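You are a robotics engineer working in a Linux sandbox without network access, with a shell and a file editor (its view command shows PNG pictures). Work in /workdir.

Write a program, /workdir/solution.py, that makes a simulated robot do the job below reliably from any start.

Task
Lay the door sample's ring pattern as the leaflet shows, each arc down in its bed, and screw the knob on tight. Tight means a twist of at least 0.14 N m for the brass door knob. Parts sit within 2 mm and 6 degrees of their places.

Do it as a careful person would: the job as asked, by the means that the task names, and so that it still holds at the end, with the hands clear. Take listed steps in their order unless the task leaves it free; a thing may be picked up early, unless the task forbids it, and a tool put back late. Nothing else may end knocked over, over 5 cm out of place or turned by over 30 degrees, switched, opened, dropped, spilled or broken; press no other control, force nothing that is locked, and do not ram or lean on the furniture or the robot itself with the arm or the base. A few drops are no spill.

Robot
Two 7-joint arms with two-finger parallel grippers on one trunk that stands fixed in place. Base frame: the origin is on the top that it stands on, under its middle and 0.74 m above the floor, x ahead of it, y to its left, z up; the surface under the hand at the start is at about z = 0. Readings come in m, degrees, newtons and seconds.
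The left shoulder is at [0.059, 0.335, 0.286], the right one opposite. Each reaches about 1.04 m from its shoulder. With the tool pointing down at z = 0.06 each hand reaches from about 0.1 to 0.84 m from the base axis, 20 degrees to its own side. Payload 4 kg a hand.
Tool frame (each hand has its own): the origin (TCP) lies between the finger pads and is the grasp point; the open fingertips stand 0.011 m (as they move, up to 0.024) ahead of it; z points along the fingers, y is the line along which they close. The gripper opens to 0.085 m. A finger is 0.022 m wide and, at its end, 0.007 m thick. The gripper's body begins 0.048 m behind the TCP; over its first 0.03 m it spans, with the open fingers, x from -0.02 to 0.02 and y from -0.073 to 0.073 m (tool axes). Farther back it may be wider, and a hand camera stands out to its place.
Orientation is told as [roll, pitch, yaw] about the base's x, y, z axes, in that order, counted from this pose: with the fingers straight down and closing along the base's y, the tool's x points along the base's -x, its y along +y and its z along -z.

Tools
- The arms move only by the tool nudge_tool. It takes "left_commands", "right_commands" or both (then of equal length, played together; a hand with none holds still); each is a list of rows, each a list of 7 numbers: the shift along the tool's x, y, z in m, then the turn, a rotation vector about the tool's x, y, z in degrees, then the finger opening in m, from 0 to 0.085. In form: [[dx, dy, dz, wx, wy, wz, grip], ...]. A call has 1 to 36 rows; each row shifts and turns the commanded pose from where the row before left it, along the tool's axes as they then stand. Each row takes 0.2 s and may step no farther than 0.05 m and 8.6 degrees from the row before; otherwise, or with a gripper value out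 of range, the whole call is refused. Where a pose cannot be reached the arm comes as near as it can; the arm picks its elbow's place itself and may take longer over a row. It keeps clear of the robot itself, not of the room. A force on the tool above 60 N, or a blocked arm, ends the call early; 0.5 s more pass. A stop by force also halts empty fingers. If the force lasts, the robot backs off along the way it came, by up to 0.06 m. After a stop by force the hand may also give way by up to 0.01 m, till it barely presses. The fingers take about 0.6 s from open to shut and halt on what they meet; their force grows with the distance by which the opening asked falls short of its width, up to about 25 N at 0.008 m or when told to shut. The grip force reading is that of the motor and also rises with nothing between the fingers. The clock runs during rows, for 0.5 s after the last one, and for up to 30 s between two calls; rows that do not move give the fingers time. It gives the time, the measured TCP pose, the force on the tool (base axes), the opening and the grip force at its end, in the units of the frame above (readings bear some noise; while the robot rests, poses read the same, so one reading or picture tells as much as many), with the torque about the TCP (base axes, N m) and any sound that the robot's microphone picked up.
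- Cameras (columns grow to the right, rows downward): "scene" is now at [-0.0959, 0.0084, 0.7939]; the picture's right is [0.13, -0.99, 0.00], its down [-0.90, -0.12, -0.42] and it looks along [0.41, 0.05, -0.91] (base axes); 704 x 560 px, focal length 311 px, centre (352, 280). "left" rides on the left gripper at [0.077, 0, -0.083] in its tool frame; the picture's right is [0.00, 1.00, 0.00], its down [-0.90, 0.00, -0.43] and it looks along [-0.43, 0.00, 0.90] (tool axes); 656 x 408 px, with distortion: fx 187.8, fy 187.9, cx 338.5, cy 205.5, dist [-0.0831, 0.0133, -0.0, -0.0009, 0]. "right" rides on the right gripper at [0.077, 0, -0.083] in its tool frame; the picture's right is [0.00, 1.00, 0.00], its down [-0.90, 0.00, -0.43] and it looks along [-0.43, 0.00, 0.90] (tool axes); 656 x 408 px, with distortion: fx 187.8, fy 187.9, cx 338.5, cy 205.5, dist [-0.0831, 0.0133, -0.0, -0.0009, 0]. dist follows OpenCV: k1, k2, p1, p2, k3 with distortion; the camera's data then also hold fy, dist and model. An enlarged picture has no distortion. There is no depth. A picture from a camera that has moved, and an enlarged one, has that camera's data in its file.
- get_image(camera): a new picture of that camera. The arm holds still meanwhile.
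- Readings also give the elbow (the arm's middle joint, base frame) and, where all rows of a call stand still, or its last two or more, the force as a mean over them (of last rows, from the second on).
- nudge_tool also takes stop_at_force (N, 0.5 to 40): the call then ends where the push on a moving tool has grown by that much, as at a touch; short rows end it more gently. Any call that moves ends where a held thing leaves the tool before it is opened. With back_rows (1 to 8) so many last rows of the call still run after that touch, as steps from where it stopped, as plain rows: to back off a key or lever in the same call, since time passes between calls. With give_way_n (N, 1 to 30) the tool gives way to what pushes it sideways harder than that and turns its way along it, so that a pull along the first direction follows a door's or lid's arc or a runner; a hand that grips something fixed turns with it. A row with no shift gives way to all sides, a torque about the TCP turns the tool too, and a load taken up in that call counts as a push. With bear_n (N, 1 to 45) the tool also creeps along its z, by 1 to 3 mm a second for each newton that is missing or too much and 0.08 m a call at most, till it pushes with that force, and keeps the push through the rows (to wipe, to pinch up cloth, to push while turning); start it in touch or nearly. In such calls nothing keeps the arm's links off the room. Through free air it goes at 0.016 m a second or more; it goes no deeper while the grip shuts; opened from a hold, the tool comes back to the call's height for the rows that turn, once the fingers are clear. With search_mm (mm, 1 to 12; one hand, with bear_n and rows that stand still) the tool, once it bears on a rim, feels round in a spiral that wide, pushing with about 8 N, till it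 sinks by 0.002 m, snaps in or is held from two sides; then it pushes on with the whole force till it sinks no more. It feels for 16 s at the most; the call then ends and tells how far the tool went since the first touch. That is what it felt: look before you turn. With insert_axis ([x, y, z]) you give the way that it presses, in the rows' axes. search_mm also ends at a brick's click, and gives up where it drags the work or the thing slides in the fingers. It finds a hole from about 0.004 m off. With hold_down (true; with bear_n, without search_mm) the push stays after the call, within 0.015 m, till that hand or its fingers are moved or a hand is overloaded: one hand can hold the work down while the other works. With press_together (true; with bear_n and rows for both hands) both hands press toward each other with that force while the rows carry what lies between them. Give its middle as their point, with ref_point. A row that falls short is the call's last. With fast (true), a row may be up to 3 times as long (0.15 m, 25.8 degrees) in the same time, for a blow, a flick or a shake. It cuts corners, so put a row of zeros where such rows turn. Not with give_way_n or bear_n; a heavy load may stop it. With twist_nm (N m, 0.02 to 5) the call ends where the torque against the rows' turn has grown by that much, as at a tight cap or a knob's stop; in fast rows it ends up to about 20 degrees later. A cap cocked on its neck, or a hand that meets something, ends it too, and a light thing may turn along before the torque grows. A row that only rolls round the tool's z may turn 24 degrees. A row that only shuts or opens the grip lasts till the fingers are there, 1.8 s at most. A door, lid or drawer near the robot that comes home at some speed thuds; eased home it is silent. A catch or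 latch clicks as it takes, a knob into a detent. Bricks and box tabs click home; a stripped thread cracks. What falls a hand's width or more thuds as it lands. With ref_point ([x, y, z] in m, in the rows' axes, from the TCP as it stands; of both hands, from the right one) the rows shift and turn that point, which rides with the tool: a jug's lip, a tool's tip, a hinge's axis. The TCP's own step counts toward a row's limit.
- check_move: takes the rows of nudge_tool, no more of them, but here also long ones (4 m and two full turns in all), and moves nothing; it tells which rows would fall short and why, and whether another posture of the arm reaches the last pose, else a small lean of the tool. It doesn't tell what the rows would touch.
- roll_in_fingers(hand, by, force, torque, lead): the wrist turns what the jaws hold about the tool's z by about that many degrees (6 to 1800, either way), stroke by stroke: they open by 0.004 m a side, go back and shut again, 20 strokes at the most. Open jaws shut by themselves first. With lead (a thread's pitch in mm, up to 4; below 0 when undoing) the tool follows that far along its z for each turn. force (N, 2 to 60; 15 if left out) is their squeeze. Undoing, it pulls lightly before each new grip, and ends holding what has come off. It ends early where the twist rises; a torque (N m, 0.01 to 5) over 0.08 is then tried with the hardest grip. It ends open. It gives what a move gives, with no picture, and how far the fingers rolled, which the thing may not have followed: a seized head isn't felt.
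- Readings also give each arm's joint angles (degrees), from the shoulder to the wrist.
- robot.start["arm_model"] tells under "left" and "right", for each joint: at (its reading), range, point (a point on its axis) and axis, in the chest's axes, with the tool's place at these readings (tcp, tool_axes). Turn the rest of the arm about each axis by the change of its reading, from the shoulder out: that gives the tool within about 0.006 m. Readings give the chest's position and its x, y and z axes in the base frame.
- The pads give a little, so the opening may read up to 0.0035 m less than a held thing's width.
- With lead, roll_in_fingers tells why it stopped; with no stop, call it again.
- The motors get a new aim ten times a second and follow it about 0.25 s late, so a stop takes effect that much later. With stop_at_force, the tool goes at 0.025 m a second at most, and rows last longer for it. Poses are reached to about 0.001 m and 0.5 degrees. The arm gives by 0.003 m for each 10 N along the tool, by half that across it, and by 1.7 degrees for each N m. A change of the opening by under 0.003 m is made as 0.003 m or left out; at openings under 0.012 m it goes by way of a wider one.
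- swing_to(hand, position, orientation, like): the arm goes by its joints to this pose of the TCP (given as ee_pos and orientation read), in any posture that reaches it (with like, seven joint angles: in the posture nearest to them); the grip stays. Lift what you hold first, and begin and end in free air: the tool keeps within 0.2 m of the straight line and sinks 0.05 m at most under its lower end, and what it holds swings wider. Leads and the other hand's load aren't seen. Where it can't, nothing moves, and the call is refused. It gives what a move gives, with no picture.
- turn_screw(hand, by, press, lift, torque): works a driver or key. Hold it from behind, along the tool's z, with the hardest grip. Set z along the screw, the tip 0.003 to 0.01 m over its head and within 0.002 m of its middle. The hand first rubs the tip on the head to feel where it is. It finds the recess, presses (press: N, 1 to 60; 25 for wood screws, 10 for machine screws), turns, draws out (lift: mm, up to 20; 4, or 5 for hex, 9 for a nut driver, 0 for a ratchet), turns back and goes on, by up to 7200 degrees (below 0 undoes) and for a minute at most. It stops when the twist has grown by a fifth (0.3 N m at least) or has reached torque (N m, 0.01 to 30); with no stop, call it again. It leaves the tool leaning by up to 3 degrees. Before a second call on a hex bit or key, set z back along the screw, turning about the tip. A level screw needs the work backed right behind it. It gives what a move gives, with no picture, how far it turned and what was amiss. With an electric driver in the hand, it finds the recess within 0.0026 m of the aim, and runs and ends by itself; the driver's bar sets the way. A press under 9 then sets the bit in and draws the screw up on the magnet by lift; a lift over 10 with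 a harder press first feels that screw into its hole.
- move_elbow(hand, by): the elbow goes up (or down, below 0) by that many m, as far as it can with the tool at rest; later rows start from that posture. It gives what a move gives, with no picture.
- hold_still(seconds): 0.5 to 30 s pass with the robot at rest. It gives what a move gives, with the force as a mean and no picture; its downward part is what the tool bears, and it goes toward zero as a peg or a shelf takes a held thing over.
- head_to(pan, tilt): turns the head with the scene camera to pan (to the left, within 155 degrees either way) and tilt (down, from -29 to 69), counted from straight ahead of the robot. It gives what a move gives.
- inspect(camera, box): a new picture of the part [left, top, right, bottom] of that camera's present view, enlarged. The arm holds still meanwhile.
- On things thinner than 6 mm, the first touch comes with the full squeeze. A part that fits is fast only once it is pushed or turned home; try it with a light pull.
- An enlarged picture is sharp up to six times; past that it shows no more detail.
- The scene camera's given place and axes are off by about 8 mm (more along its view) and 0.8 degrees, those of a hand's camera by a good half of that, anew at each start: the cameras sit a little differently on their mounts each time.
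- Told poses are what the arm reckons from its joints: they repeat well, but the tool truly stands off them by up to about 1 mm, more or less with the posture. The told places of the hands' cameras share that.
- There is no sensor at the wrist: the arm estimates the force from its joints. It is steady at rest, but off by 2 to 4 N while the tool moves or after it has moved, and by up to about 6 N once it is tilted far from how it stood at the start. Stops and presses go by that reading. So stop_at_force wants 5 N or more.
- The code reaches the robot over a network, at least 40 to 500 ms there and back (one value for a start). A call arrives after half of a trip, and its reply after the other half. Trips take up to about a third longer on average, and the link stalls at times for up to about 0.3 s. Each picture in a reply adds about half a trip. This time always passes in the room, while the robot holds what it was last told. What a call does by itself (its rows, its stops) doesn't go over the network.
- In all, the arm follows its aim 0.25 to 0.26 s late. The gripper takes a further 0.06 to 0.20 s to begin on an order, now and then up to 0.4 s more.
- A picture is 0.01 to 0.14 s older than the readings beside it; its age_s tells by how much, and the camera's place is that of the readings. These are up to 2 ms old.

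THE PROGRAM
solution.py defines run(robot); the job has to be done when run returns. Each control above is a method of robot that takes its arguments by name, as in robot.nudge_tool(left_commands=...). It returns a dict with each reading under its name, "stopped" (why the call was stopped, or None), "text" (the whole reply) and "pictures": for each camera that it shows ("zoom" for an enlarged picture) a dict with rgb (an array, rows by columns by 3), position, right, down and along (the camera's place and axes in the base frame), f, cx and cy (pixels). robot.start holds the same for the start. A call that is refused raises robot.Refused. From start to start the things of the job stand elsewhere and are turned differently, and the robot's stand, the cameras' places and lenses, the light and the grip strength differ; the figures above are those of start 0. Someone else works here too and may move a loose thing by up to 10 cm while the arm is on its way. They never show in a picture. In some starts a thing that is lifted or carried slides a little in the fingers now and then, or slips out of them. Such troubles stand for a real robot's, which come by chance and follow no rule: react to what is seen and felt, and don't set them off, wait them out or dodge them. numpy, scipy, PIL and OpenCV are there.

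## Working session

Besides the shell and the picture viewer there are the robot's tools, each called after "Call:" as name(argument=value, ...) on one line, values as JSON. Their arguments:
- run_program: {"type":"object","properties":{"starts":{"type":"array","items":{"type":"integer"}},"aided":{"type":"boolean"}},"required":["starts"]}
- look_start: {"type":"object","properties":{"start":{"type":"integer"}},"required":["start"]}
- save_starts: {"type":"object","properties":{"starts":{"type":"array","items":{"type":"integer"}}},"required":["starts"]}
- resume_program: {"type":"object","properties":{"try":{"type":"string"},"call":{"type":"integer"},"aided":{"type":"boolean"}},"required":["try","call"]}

Start 0 reads:
t: 0.0
left_ee_pos: [0.4854, 0.2444, 0.285]
left_orientation: [0.0, 0.0, 0.1]
left_wrist_force: [0.0, 0.0, 0.0]
left_moment: [0.0, 0.0, 0.0]
left_gripper_width: 0.0853
left_finger_force: 0.0
left_joint angles: [-15.7, 23.1, -39.4, 87.3, 14.9, 75.0, 154.6]
left_elbow: [0.2131, 0.38, 0.6741]
right_ee_pos: [0.3628, -0.1003, 0.3451]
right_orientation: [0.0, 0.0, 0.0]
right_wrist_force: [0.0, 0.0, 0.0]
right_moment: [0.0, 0.0, 0.0]
right_gripper_width: 0.0853
right_finger_force: 0.0
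right_joint angles: [20.5, 10.5, -20.2, 88.5, 3.7, 81.6, 139.1]
right_elbow: [0.132, -0.309, 0.6998]
chest position: [-0.0, -0.0001, 0.2858]
chest axes: [[1.0, 0.0004, 0.0], [-0.0004, 1.0, 0.0], [0.0, 0.0, 1.0]]
head pan, tilt: [7.5, 65.4]
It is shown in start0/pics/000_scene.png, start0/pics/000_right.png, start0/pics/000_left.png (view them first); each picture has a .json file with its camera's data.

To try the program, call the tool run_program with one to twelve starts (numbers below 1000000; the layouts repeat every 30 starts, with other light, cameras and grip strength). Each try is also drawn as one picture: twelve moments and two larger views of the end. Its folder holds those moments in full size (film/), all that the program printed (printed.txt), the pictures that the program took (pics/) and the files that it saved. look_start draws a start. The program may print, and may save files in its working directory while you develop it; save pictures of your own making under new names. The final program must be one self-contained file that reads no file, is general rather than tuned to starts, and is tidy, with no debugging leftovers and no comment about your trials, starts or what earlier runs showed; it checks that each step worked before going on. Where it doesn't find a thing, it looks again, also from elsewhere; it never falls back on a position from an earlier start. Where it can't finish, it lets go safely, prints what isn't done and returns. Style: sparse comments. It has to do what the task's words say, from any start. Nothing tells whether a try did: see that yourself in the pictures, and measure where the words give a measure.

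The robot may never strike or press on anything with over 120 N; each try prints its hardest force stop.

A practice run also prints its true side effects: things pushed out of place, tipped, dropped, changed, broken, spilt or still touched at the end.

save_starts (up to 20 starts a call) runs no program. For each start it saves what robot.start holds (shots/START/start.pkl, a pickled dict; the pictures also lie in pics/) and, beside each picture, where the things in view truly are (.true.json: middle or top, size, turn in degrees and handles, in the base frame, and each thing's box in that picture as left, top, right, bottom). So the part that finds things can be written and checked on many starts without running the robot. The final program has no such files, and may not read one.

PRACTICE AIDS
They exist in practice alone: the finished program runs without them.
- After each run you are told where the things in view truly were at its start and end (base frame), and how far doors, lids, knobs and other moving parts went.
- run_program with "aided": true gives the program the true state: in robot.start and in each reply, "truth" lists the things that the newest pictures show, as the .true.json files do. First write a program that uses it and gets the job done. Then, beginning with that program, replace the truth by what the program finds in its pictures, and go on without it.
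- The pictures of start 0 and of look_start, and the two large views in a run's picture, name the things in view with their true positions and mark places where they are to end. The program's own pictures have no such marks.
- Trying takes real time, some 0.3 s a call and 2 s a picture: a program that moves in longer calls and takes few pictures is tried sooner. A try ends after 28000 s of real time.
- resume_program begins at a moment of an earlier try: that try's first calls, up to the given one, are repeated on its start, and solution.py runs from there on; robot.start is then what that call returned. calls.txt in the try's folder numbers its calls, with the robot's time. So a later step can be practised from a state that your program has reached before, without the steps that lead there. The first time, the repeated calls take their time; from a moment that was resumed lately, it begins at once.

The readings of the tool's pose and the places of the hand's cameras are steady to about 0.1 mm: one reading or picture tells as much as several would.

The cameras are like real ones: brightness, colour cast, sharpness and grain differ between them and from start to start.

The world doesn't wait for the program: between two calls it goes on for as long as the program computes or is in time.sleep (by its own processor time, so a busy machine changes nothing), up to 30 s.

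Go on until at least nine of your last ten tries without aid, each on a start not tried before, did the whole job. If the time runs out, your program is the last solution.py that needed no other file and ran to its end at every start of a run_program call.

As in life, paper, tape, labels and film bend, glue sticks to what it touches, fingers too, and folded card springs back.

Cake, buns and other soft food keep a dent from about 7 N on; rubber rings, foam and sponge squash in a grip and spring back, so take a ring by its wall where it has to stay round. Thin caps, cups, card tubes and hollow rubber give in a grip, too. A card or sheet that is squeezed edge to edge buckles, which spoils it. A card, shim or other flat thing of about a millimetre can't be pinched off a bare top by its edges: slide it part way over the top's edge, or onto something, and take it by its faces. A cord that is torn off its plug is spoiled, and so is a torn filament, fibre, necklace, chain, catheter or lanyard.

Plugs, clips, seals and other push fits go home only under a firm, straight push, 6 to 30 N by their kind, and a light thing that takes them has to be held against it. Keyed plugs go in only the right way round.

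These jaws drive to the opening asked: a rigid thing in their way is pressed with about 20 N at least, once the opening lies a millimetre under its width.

```bash
cd /workdir; ls -laR . | head -50; cat start0/pics/*.json; nproc; free -g; python3 -V; pip list 2>/dev/null
```

```text
.:
total 16
drwxr-xr-x  4 agent agent 4096 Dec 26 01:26 .
drwxr-xr-x 22 root  root  4096 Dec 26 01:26 ..
drwxr-xr-x  2 agent agent 4096 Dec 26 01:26 pics
drwxr-xr-x  3 agent agent 4096 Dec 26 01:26 start0

./pics:
total 8
drwxr-xr-x 2 agent agent 4096 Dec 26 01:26 .
drwxr-xr-x 4 agent agent 4096 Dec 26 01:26 ..

./start0:
total 12
drwxr-xr-x 3 agent agent 4096 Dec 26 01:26 .
drwxr-xr-x 4 agent agent 4096 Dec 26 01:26 ..
drwxr-xr-x 2 agent agent 4096 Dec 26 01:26 pics

./start0/pics:
total 1376
drwxr-xr-x 2 agent agent   4096 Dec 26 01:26 .
drwxr-xr-x 3 agent agent   4096 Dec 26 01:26 ..
-rw-r--r-- 1 agent agent    270 Jan  1  1970 000_left.json
-rw-r--r-- 1 agent agent 374249 Jan  1  1970 000_left.png
-rw-r--r-- 1 agent agent    271 Jan  1  1970 000_right.json
-rw-r--r-- 1 agent agent 408262 Jan  1  1970 000_right.png
-rw-r--r-- 1 agent agent    198 Jan  1  1970 000_scene.json
-rw-r--r-- 1 agent agent 600251 Jan  1  1970 000_scene.png
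{"position": [0.4092, 0.2446, 0.3679], "right": [-0.0003, 1.0, 0.0008], "down": [0.902, -0.0001, 0.4317], "along": [0.4317, 0.0008, -0.902], "f": 187.8, "cx": 338.5, "cy": 205.5, "fy": 187.9, "dist": [-0.0831, 0.0133, -0.0, -0.0009, 0], "model": "radial", "age_s": 0.03}{"position": [0.2859, -0.1004, 0.4279], "right": [0.0005, 1.0, 0.001], "down": [0.9017, -0.0008, 0.4323], "along": [0.4323, 0.0007, -0.9017], "f": 187.8, "cx": 338.5, "cy": 205.5, "fy": 187.9, "dist": [-0.0831, 0.0133, -0.0, -0.0009, 0], "model": "radial", "age_s": 0.03}{"position": [-0.0959, 0.0084, 0.7939], "right": [0.1308, -0.9914, 0.0], "down": [-0.9011, -0.1189, -0.417], "along": [0.4134, 0.0545, -0.9089], "f": 311.3, "cx": 352.0, "cy": 280.0, "age_s": 0.028}2
               total        used        free      shared  buff/cache   available
Mem:               3           0           3           0           0           3
Swap:              0           0           0
Python 3.13.15
```

View /workdir/start0/pics/000_scene.png

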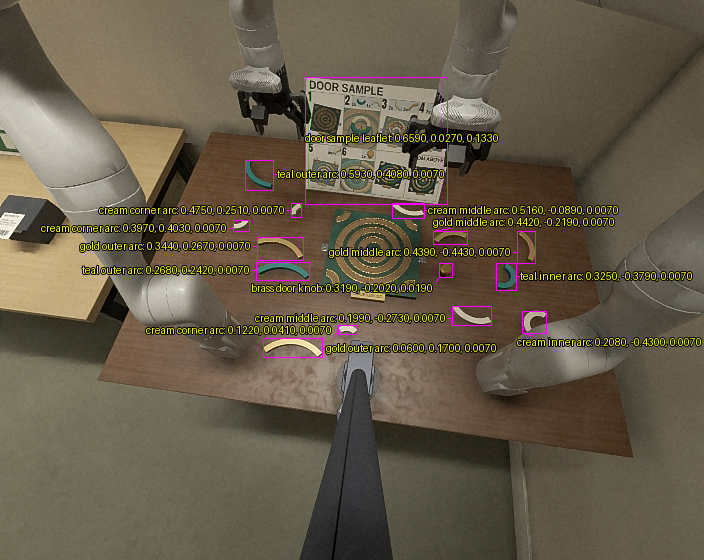

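View /workdir/start0/pics/000_right.png

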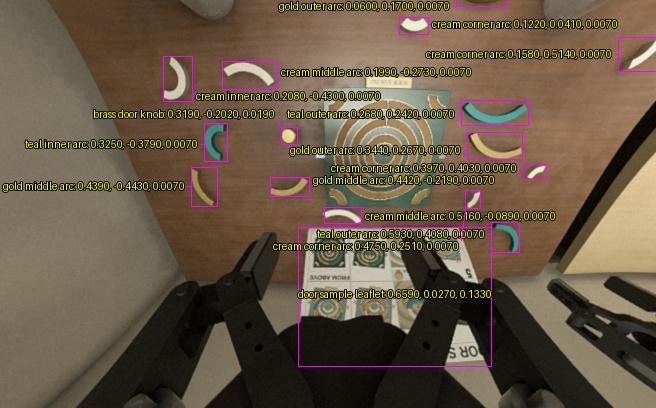

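View /workdir/start0/pics/000_left.png

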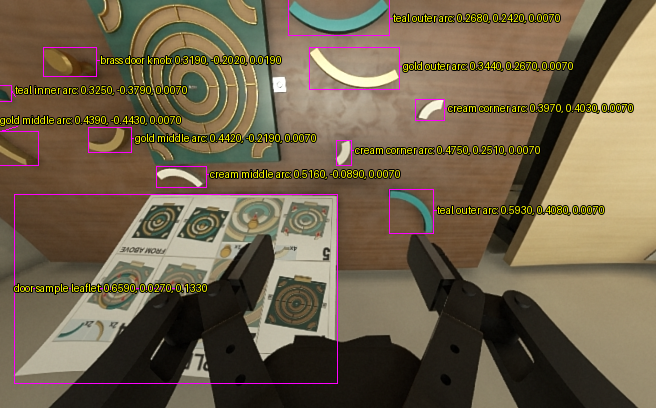

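Call:
save_starts(starts=[0,1,2,3,4,5,6,7,8,9,10,11,12,13,14,15,16,17,18,19])

```text
shots/0: start.pkl, pics/000_scene.true.json, pics/000_right.true.json, pics/000_left.true.json
shots/1: start.pkl, pics/000_scene.true.json, pics/000_right.true.json, pics/000_left.true.json
shots/2: start.pkl, pics/000_scene.true.json, pics/000_right.true.json, pics/000_left.true.json
shots/3: start.pkl, pics/000_scene.true.json, pics/000_right.true.json, pics/000_left.true.json
shots/4: start.pkl, pics/000_scene.true.json, pics/000_right.true.json, pics/000_left.true.json
shots/5: start.pkl, pics/000_scene.true.json, pics/000_right.true.json, pics/000_left.true.json
shots/6: start.pkl, pics/000_scene.true.json, pics/000_right.true.json, pics/000_left.true.json
shots/7: start.pkl, pics/000_scene.true.json, pics/000_right.true.json, pics/000_left.true.json
shots/8: start.pkl, pics/000_scene.true.json, pics/000_right.true.json, pics/000_left.true.json
shots/9: start.pkl, pics/000_scene.true.json, pics/000_right.true.json, pics/000_left.true.json
shots/10: start.pkl, pics/000_scene.true.json, pics/000_right.true.json, pics/000_left.true.json
shots/11: start.pkl, pics/000_scene.true.json, pics/000_right.true.json, pics/000_left.true.json
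shots/12: start.pkl, pics/000_scene.true.json, pics/000_right.true.json, pics/000_left.true.json
shots/13: start.pkl, pics/000_scene.true.json, pics/000_right.true.json, pics/000_left.true.json
shots/14: start.pkl, pics/000_scene.true.json, pics/000_right.true.json, pics/000_left.true.json
shots/15: start.pkl, pics/000_scene.true.json, pics/000_right.true.json, pics/000_left.true.json
shots/16: start.pkl, pics/000_scene.true.json, pics/000_right.true.json, pics/000_left.true.json
shots/17: start.pkl, pics/000_scene.true.json, pics/000_right.true.json, pics/000_left.true.json
shots/18: start.pkl, pics/000_scene.true.json, pics/000_right.true.json, pics/000_left.true.json
shots/19: start.pkl, pics/000_scene.true.json, pics/000_right.true.json, pics/000_left.true.json
```

Call:
look_start(start=1)

```text
t: 0.0
left_ee_pos: [0.4347, 0.4518, 0.3524]
left_orientation: [-0.1, 0.0, 0.1]
left_wrist_force: [0.0, 0.0, 0.0]
left_moment: [0.0, 0.0, 0.0]
left_gripper_width: 0.0852
left_finger_force: 0.1
left_joint angles: [10.0, 12.0, 35.9, 86.5, -7.2, 83.8, -153.9]
left_elbow: [0.1512, 0.321, 0.6969]
right_ee_pos: [0.3749, -0.0326, 0.3368]
right_orientation: [0.0, 0.0, 0.0]
right_wrist_force: [0.0, 0.0, 0.0]
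right_moment: [0.0, 0.0, 0.0]
right_gripper_width: 0.0852
right_finger_force: 0.0
right_joint angles: [39.2, 17.0, -5.6, 80.9, 1.6, 82.2, 135.2]
right_elbow: [0.158, -0.2569, 0.688]
chest position: [0.0001, 0.0001, 0.2857]
chest axes: [[1.0, 0.0, 0.0], [0.0, 1.0, 0.0], [0.0, 0.0, 1.0]]
head pan, tilt: [2.1, 65.3]
pictures: runs/002_start1/pics/000_scene.png, runs/002_start1/pics/000_right.png, runs/002_start1/pics/000_left.png
```

```bash
cd /workdir; cat shots/0/pics/000_scene.true.json; echo; python3 -c "
import pickle
s=pickle.load(open('shots/0/start.pkl','rb'))
for k,v in s.items():
    if k=='pictures':
        for c,p in v.items():
            print(c,{a:(b.shape if hasattr(b,'shape') else b) for a,b in p.items()})
    else: print(k,repr(v))
import cv2,scipy,numpy; print(cv2.__version__,scipy.__version__,numpy.__version__)
"; ls shots/0/pics
```

```text
{"time_s": 0.0, "things": [{"name": "cream inner arc", "centre": [0.208, -0.43, 0.007], "size": [0.082, 0.039, 0.014], "yaw": -31.0, "tilt": 0, "foot_top_z": [0.0, 0.014], "box": [522, 311, 546, 333]}, {"name": "teal inner arc", "centre": [0.325, -0.379, 0.007], "size": [0.082, 0.039, 0.014], "yaw": 160.0, "tilt": 0, "foot_top_z": [0.0, 0.014], "box": [496, 263, 516, 290]}, {"name": "gold middle arc", "centre": [0.439, -0.443, 0.007], "size": [0.102, 0.031, 0.014], "yaw": -167.0, "tilt": 0, "foot_top_z": [0.0, 0.014], "box": [517, 231, 535, 263]}, {"name": "cream middle arc", "centre": [0.199, -0.273, 0.007], "size": [0.102, 0.031, 0.014], "yaw": 76.0, "tilt": 0, "foot_top_z": [0.0, 0.014], "box": [452, 306, 491, 325]}, {"name": "gold middle arc", "centre": [0.442, -0.219, 0.007], "size": [0.102, 0.031, 0.014], "yaw": -72.0, "tilt": 0, "foot_top_z": [0.0, 0.014], "box": [433, 231, 467, 244]}, {"name": "cream middle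 arc", "centre": [0.516, -0.089, 0.007], "size": [0.102, 0.031, 0.014], "yaw": 77.0, "tilt": 0, "foot_top_z": [0.0, 0.014], "box": [392, 203, 424, 218]}, {"name": "teal outer arc", "centre": [0.268, 0.242, 0.007], "size": [0.149, 0.041, 0.014], "yaw": -89.0, "tilt": 0, "foot_top_z": [0.0, 0.014], "box": [256, 262, 309, 280]}, {"name": "gold outer arc", "centre": [0.06, 0.17, 0.007], "size": [0.149, 0.041, 0.014], "yaw": -87.0, "tilt": 0, "foot_top_z": [0.0, 0.014], "box": [263, 338, 322, 357]}, {"name": "teal outer arc", "centre": [0.593, 0.408, 0.007], "size": [0.149, 0.041, 0.014], "yaw": 47.0, "tilt": 0, "foot_top_z": [0.0, 0.014], "box": [245, 160, 273, 190]}, {"name": "gold outer arc", "centre": [0.344, 0.267, 0.007], "size": [0.149, 0.041, 0.014], "yaw": -103.0, "tilt": 0, "foot_top_z": [0.0, 0.014], "box": [257, 237, 303, 260]}, {"name": "cream corner arc", "centre": [0.397, 0.403, 0.007], "size": [0.05, 0.02, 0.014], "yaw": 127.0, "tilt": 0, "foot_top_z": [0.0, 0.014], "box": [233, 220, 249, 231]}, {"name": "cream corner arc", "centre": [0.122, 0.041, 0.007], "size": [0.05, 0.02, 0.014], "yaw": -89.0, "tilt": 0, "foot_top_z": [0.0, 0.014], "box": [338, 325, 357, 334]}, {"name": "cream corner arc", "centre": [0.475, 0.251, 0.007], "size": [0.05, 0.02, 0.014], "yaw": -21.0, "tilt": 0, "foot_top_z": [0.0, 0.014], "box": [291, 203, 301, 217]}, {"name": "cream corner arc", "centre": [0.158, 0.514, 0.007], "size": [0.05, 0.02, 0.014], "yaw": -31.0, "tilt": 0, "foot_top_z": [0.0, 0.014]}, {"name": "brass door knob", "centre": [0.319, -0.202, 0.019], "size": [0.032, 0.032, 0.037], "yaw": -48.0, "tilt": 0, "foot_top_z": [0.0, 0.037], "box": [439, 263, 452, 277]}, {"name": "door sample leaflet", "centre": [0.659, 0.027, 0.133], "size": [0.42, 0.193, 0.265], "yaw": -91.0, "tilt":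 0, "foot_top_z": [0.0, 0.265], "box": [305, 77, 447, 204]}]}
stopped None
text 't: 0.0\nleft_ee_pos: [0.4854, 0.2444, 0.285]\nleft_orientation: [0.0, 0.0, 0.1]\nleft_wrist_force: [0.0, 0.0, 0.0]\nleft_moment: [0.0, 0.0, 0.0]\nleft_gripper_width: 0.0853\nleft_finger_force: 0.0\nleft_joint angles: [-15.7, 23.1, -39.4, 87.3, 14.9, 75.0, 154.6]\nleft_elbow: [0.2131, 0.38, 0.6741]\nright_ee_pos: [0.3628, -0.1003, 0.3451]\nright_orientation: [0.0, 0.0, 0.0]\nright_wrist_force: [0.0, 0.0, 0.0]\nright_moment: [0.0, 0.0, 0.0]\nright_gripper_width: 0.0853\nright_finger_force: 0.0\nright_joint angles: [20.5, 10.5, -20.2, 88.5, 3.7, 81.6, 139.1]\nright_elbow: [0.132, -0.309, 0.6998]\nchest position: [-0.0, -0.0001, 0.2858]\nchest axes: [[1.0, 0.0004, 0.0], [-0.0004, 1.0, 0.0], [0.0, 0.0, 1.0]]\nhead pan, tilt: [7.5, 65.4]'
t 0.0
left_ee_pos [0.4854, 0.2444, 0.285]
left_orientation [0.0, 0.0, 0.1]
left_wrist_force [0.0, 0.0, 0.0]
left_moment [0.0, 0.0, 0.0]
left_gripper_width 0.0853
left_finger_force 0.0
left_joint angles [-15.7, 23.1, -39.4, 87.3, 14.9, 75.0, 154.6]
left_elbow [0.2131, 0.38, 0.6741]
right_ee_pos [0.3628, -0.1003, 0.3451]
right_orientation [0.0, 0.0, 0.0]
right_wrist_force [0.0, 0.0, 0.0]
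right_moment [0.0, 0.0, 0.0]
right_gripper_width 0.0853
right_finger_force 0.0
right_joint angles [20.5, 10.5, -20.2, 88.5, 3.7, 81.6, 139.1]
right_elbow [0.132, -0.309, 0.6998]
chest position [-0.0, -0.0001, 0.2858]
chest axes [[1.0, 0.0004, 0.0], [-0.0004, 1.0, 0.0], [0.0, 0.0, 1.0]]
head pan, tilt [7.5, 65.4]
scene {'position': (3,), 'right': (3,), 'down': (3,), 'along': (3,), 'f': 311.3, 'cx': 352.0, 'cy': 280.0, 'age_s': 0.028, 'rgb': (560, 704, 3)}
right {'position': (3,), 'right': (3,), 'down': (3,), 'along': (3,), 'f': 187.8, 'cx': 338.5, 'cy': 205.5, 'fy': 187.9, 'dist': (5,), 'model': 'radial', 'age_s': 0.03, 'rgb': (408, 656, 3)}
left {'position': (3,), 'right': (3,), 'down': (3,), 'along': (3,), 'f': 187.8, 'cx': 338.5, 'cy': 205.5, 'fy': 187.9, 'dist': (5,), 'model': 'radial', 'age_s': 0.03, 'rgb': (408, 656, 3)}
arm_model {'left': {'at': [-15.69, 23.1, -39.38, 87.28, 14.93, 74.97, 154.63], 'range': [[-175.0, 175.0], [-126.0, 126.0], [-175.0, 175.0], [2.0, 145.0], [-175.0, 175.0], [-117.0, 117.0], [-175.0, 175.0]], 'point': [[0.06, 0.33, -0.1283], [0.0585, 0.3352, 0.0], [0.1363, 0.3636, 0.1935], [0.2135, 0.3802, 0.3886], [0.3932, 0.2884, 0.3362], [0.4856, 0.2445, 0.3087], [0.4856, 0.2443, 0.1413]], 'axis': [[0.0, 0.0, -1.0], [-0.2704, 0.9627, 0.0], [0.3777, 0.1061, 0.9198], [0.3528, 0.902, -0.2489], [0.8731, -0.413, -0.2592], [0.4276, 0.904, 0.0], [0.0, 0.0, -1.0]], 'slides': [False, False, False, False, False, False, False], 'tcp': [0.4856, 0.2443, -0.0008], 'tool_axes': [[-1.0, -0.0009, 0.0], [-0.0009, 1.0, 0.0], [0.0, 0.0, -1.0]]}, 'right': {'at': [20.49, 10.52, -20.23, 88.51, 3.69, 81.6, 139.06], 'range': [[-175.0, 175.0], [-126.0, 126.0], [-175.0, 175.0], [2.0, 145.0], [-175.0, 175.0], [-117.0, 117.0], [-175.0, 175.0]], 'point': [[0.06, -0.33, -0.1283],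 [0.0619, -0.335, 0.0], [0.1001, -0.3276, 0.2069], [0.132, -0.3093, 0.4141], [0.2836, -0.1693, 0.3841], [0.3626, -0.1005, 0.3687], [0.3626, -0.1004, 0.2012]], 'axis': [[0.0, 0.0, 1.0], [-0.3501, 0.9367, 0.0], [-0.1711, -0.0639, -0.9832], [-0.647, 0.7599, 0.0632], [-0.7473, -0.6484, 0.1458], [-0.6554, 0.7553, -0.0006], [-0.0006, 0.0002, 1.0]], 'slides': [False, False, False, False, False, False, False], 'tcp': [0.3627, -0.1004, 0.0592], 'tool_axes': [[-1.0, -0.0002, -0.0006], [-0.0002, 1.0, -0.0002], [0.0006, -0.0002, -1.0]]}}
4.12.0 1.16.1 2.3.5
000_left.json
000_left.png
000_left.true.json
000_right.json
000_right.png
000_right.true.json
000_scene.json
000_scene.png
000_scene.true.json
```

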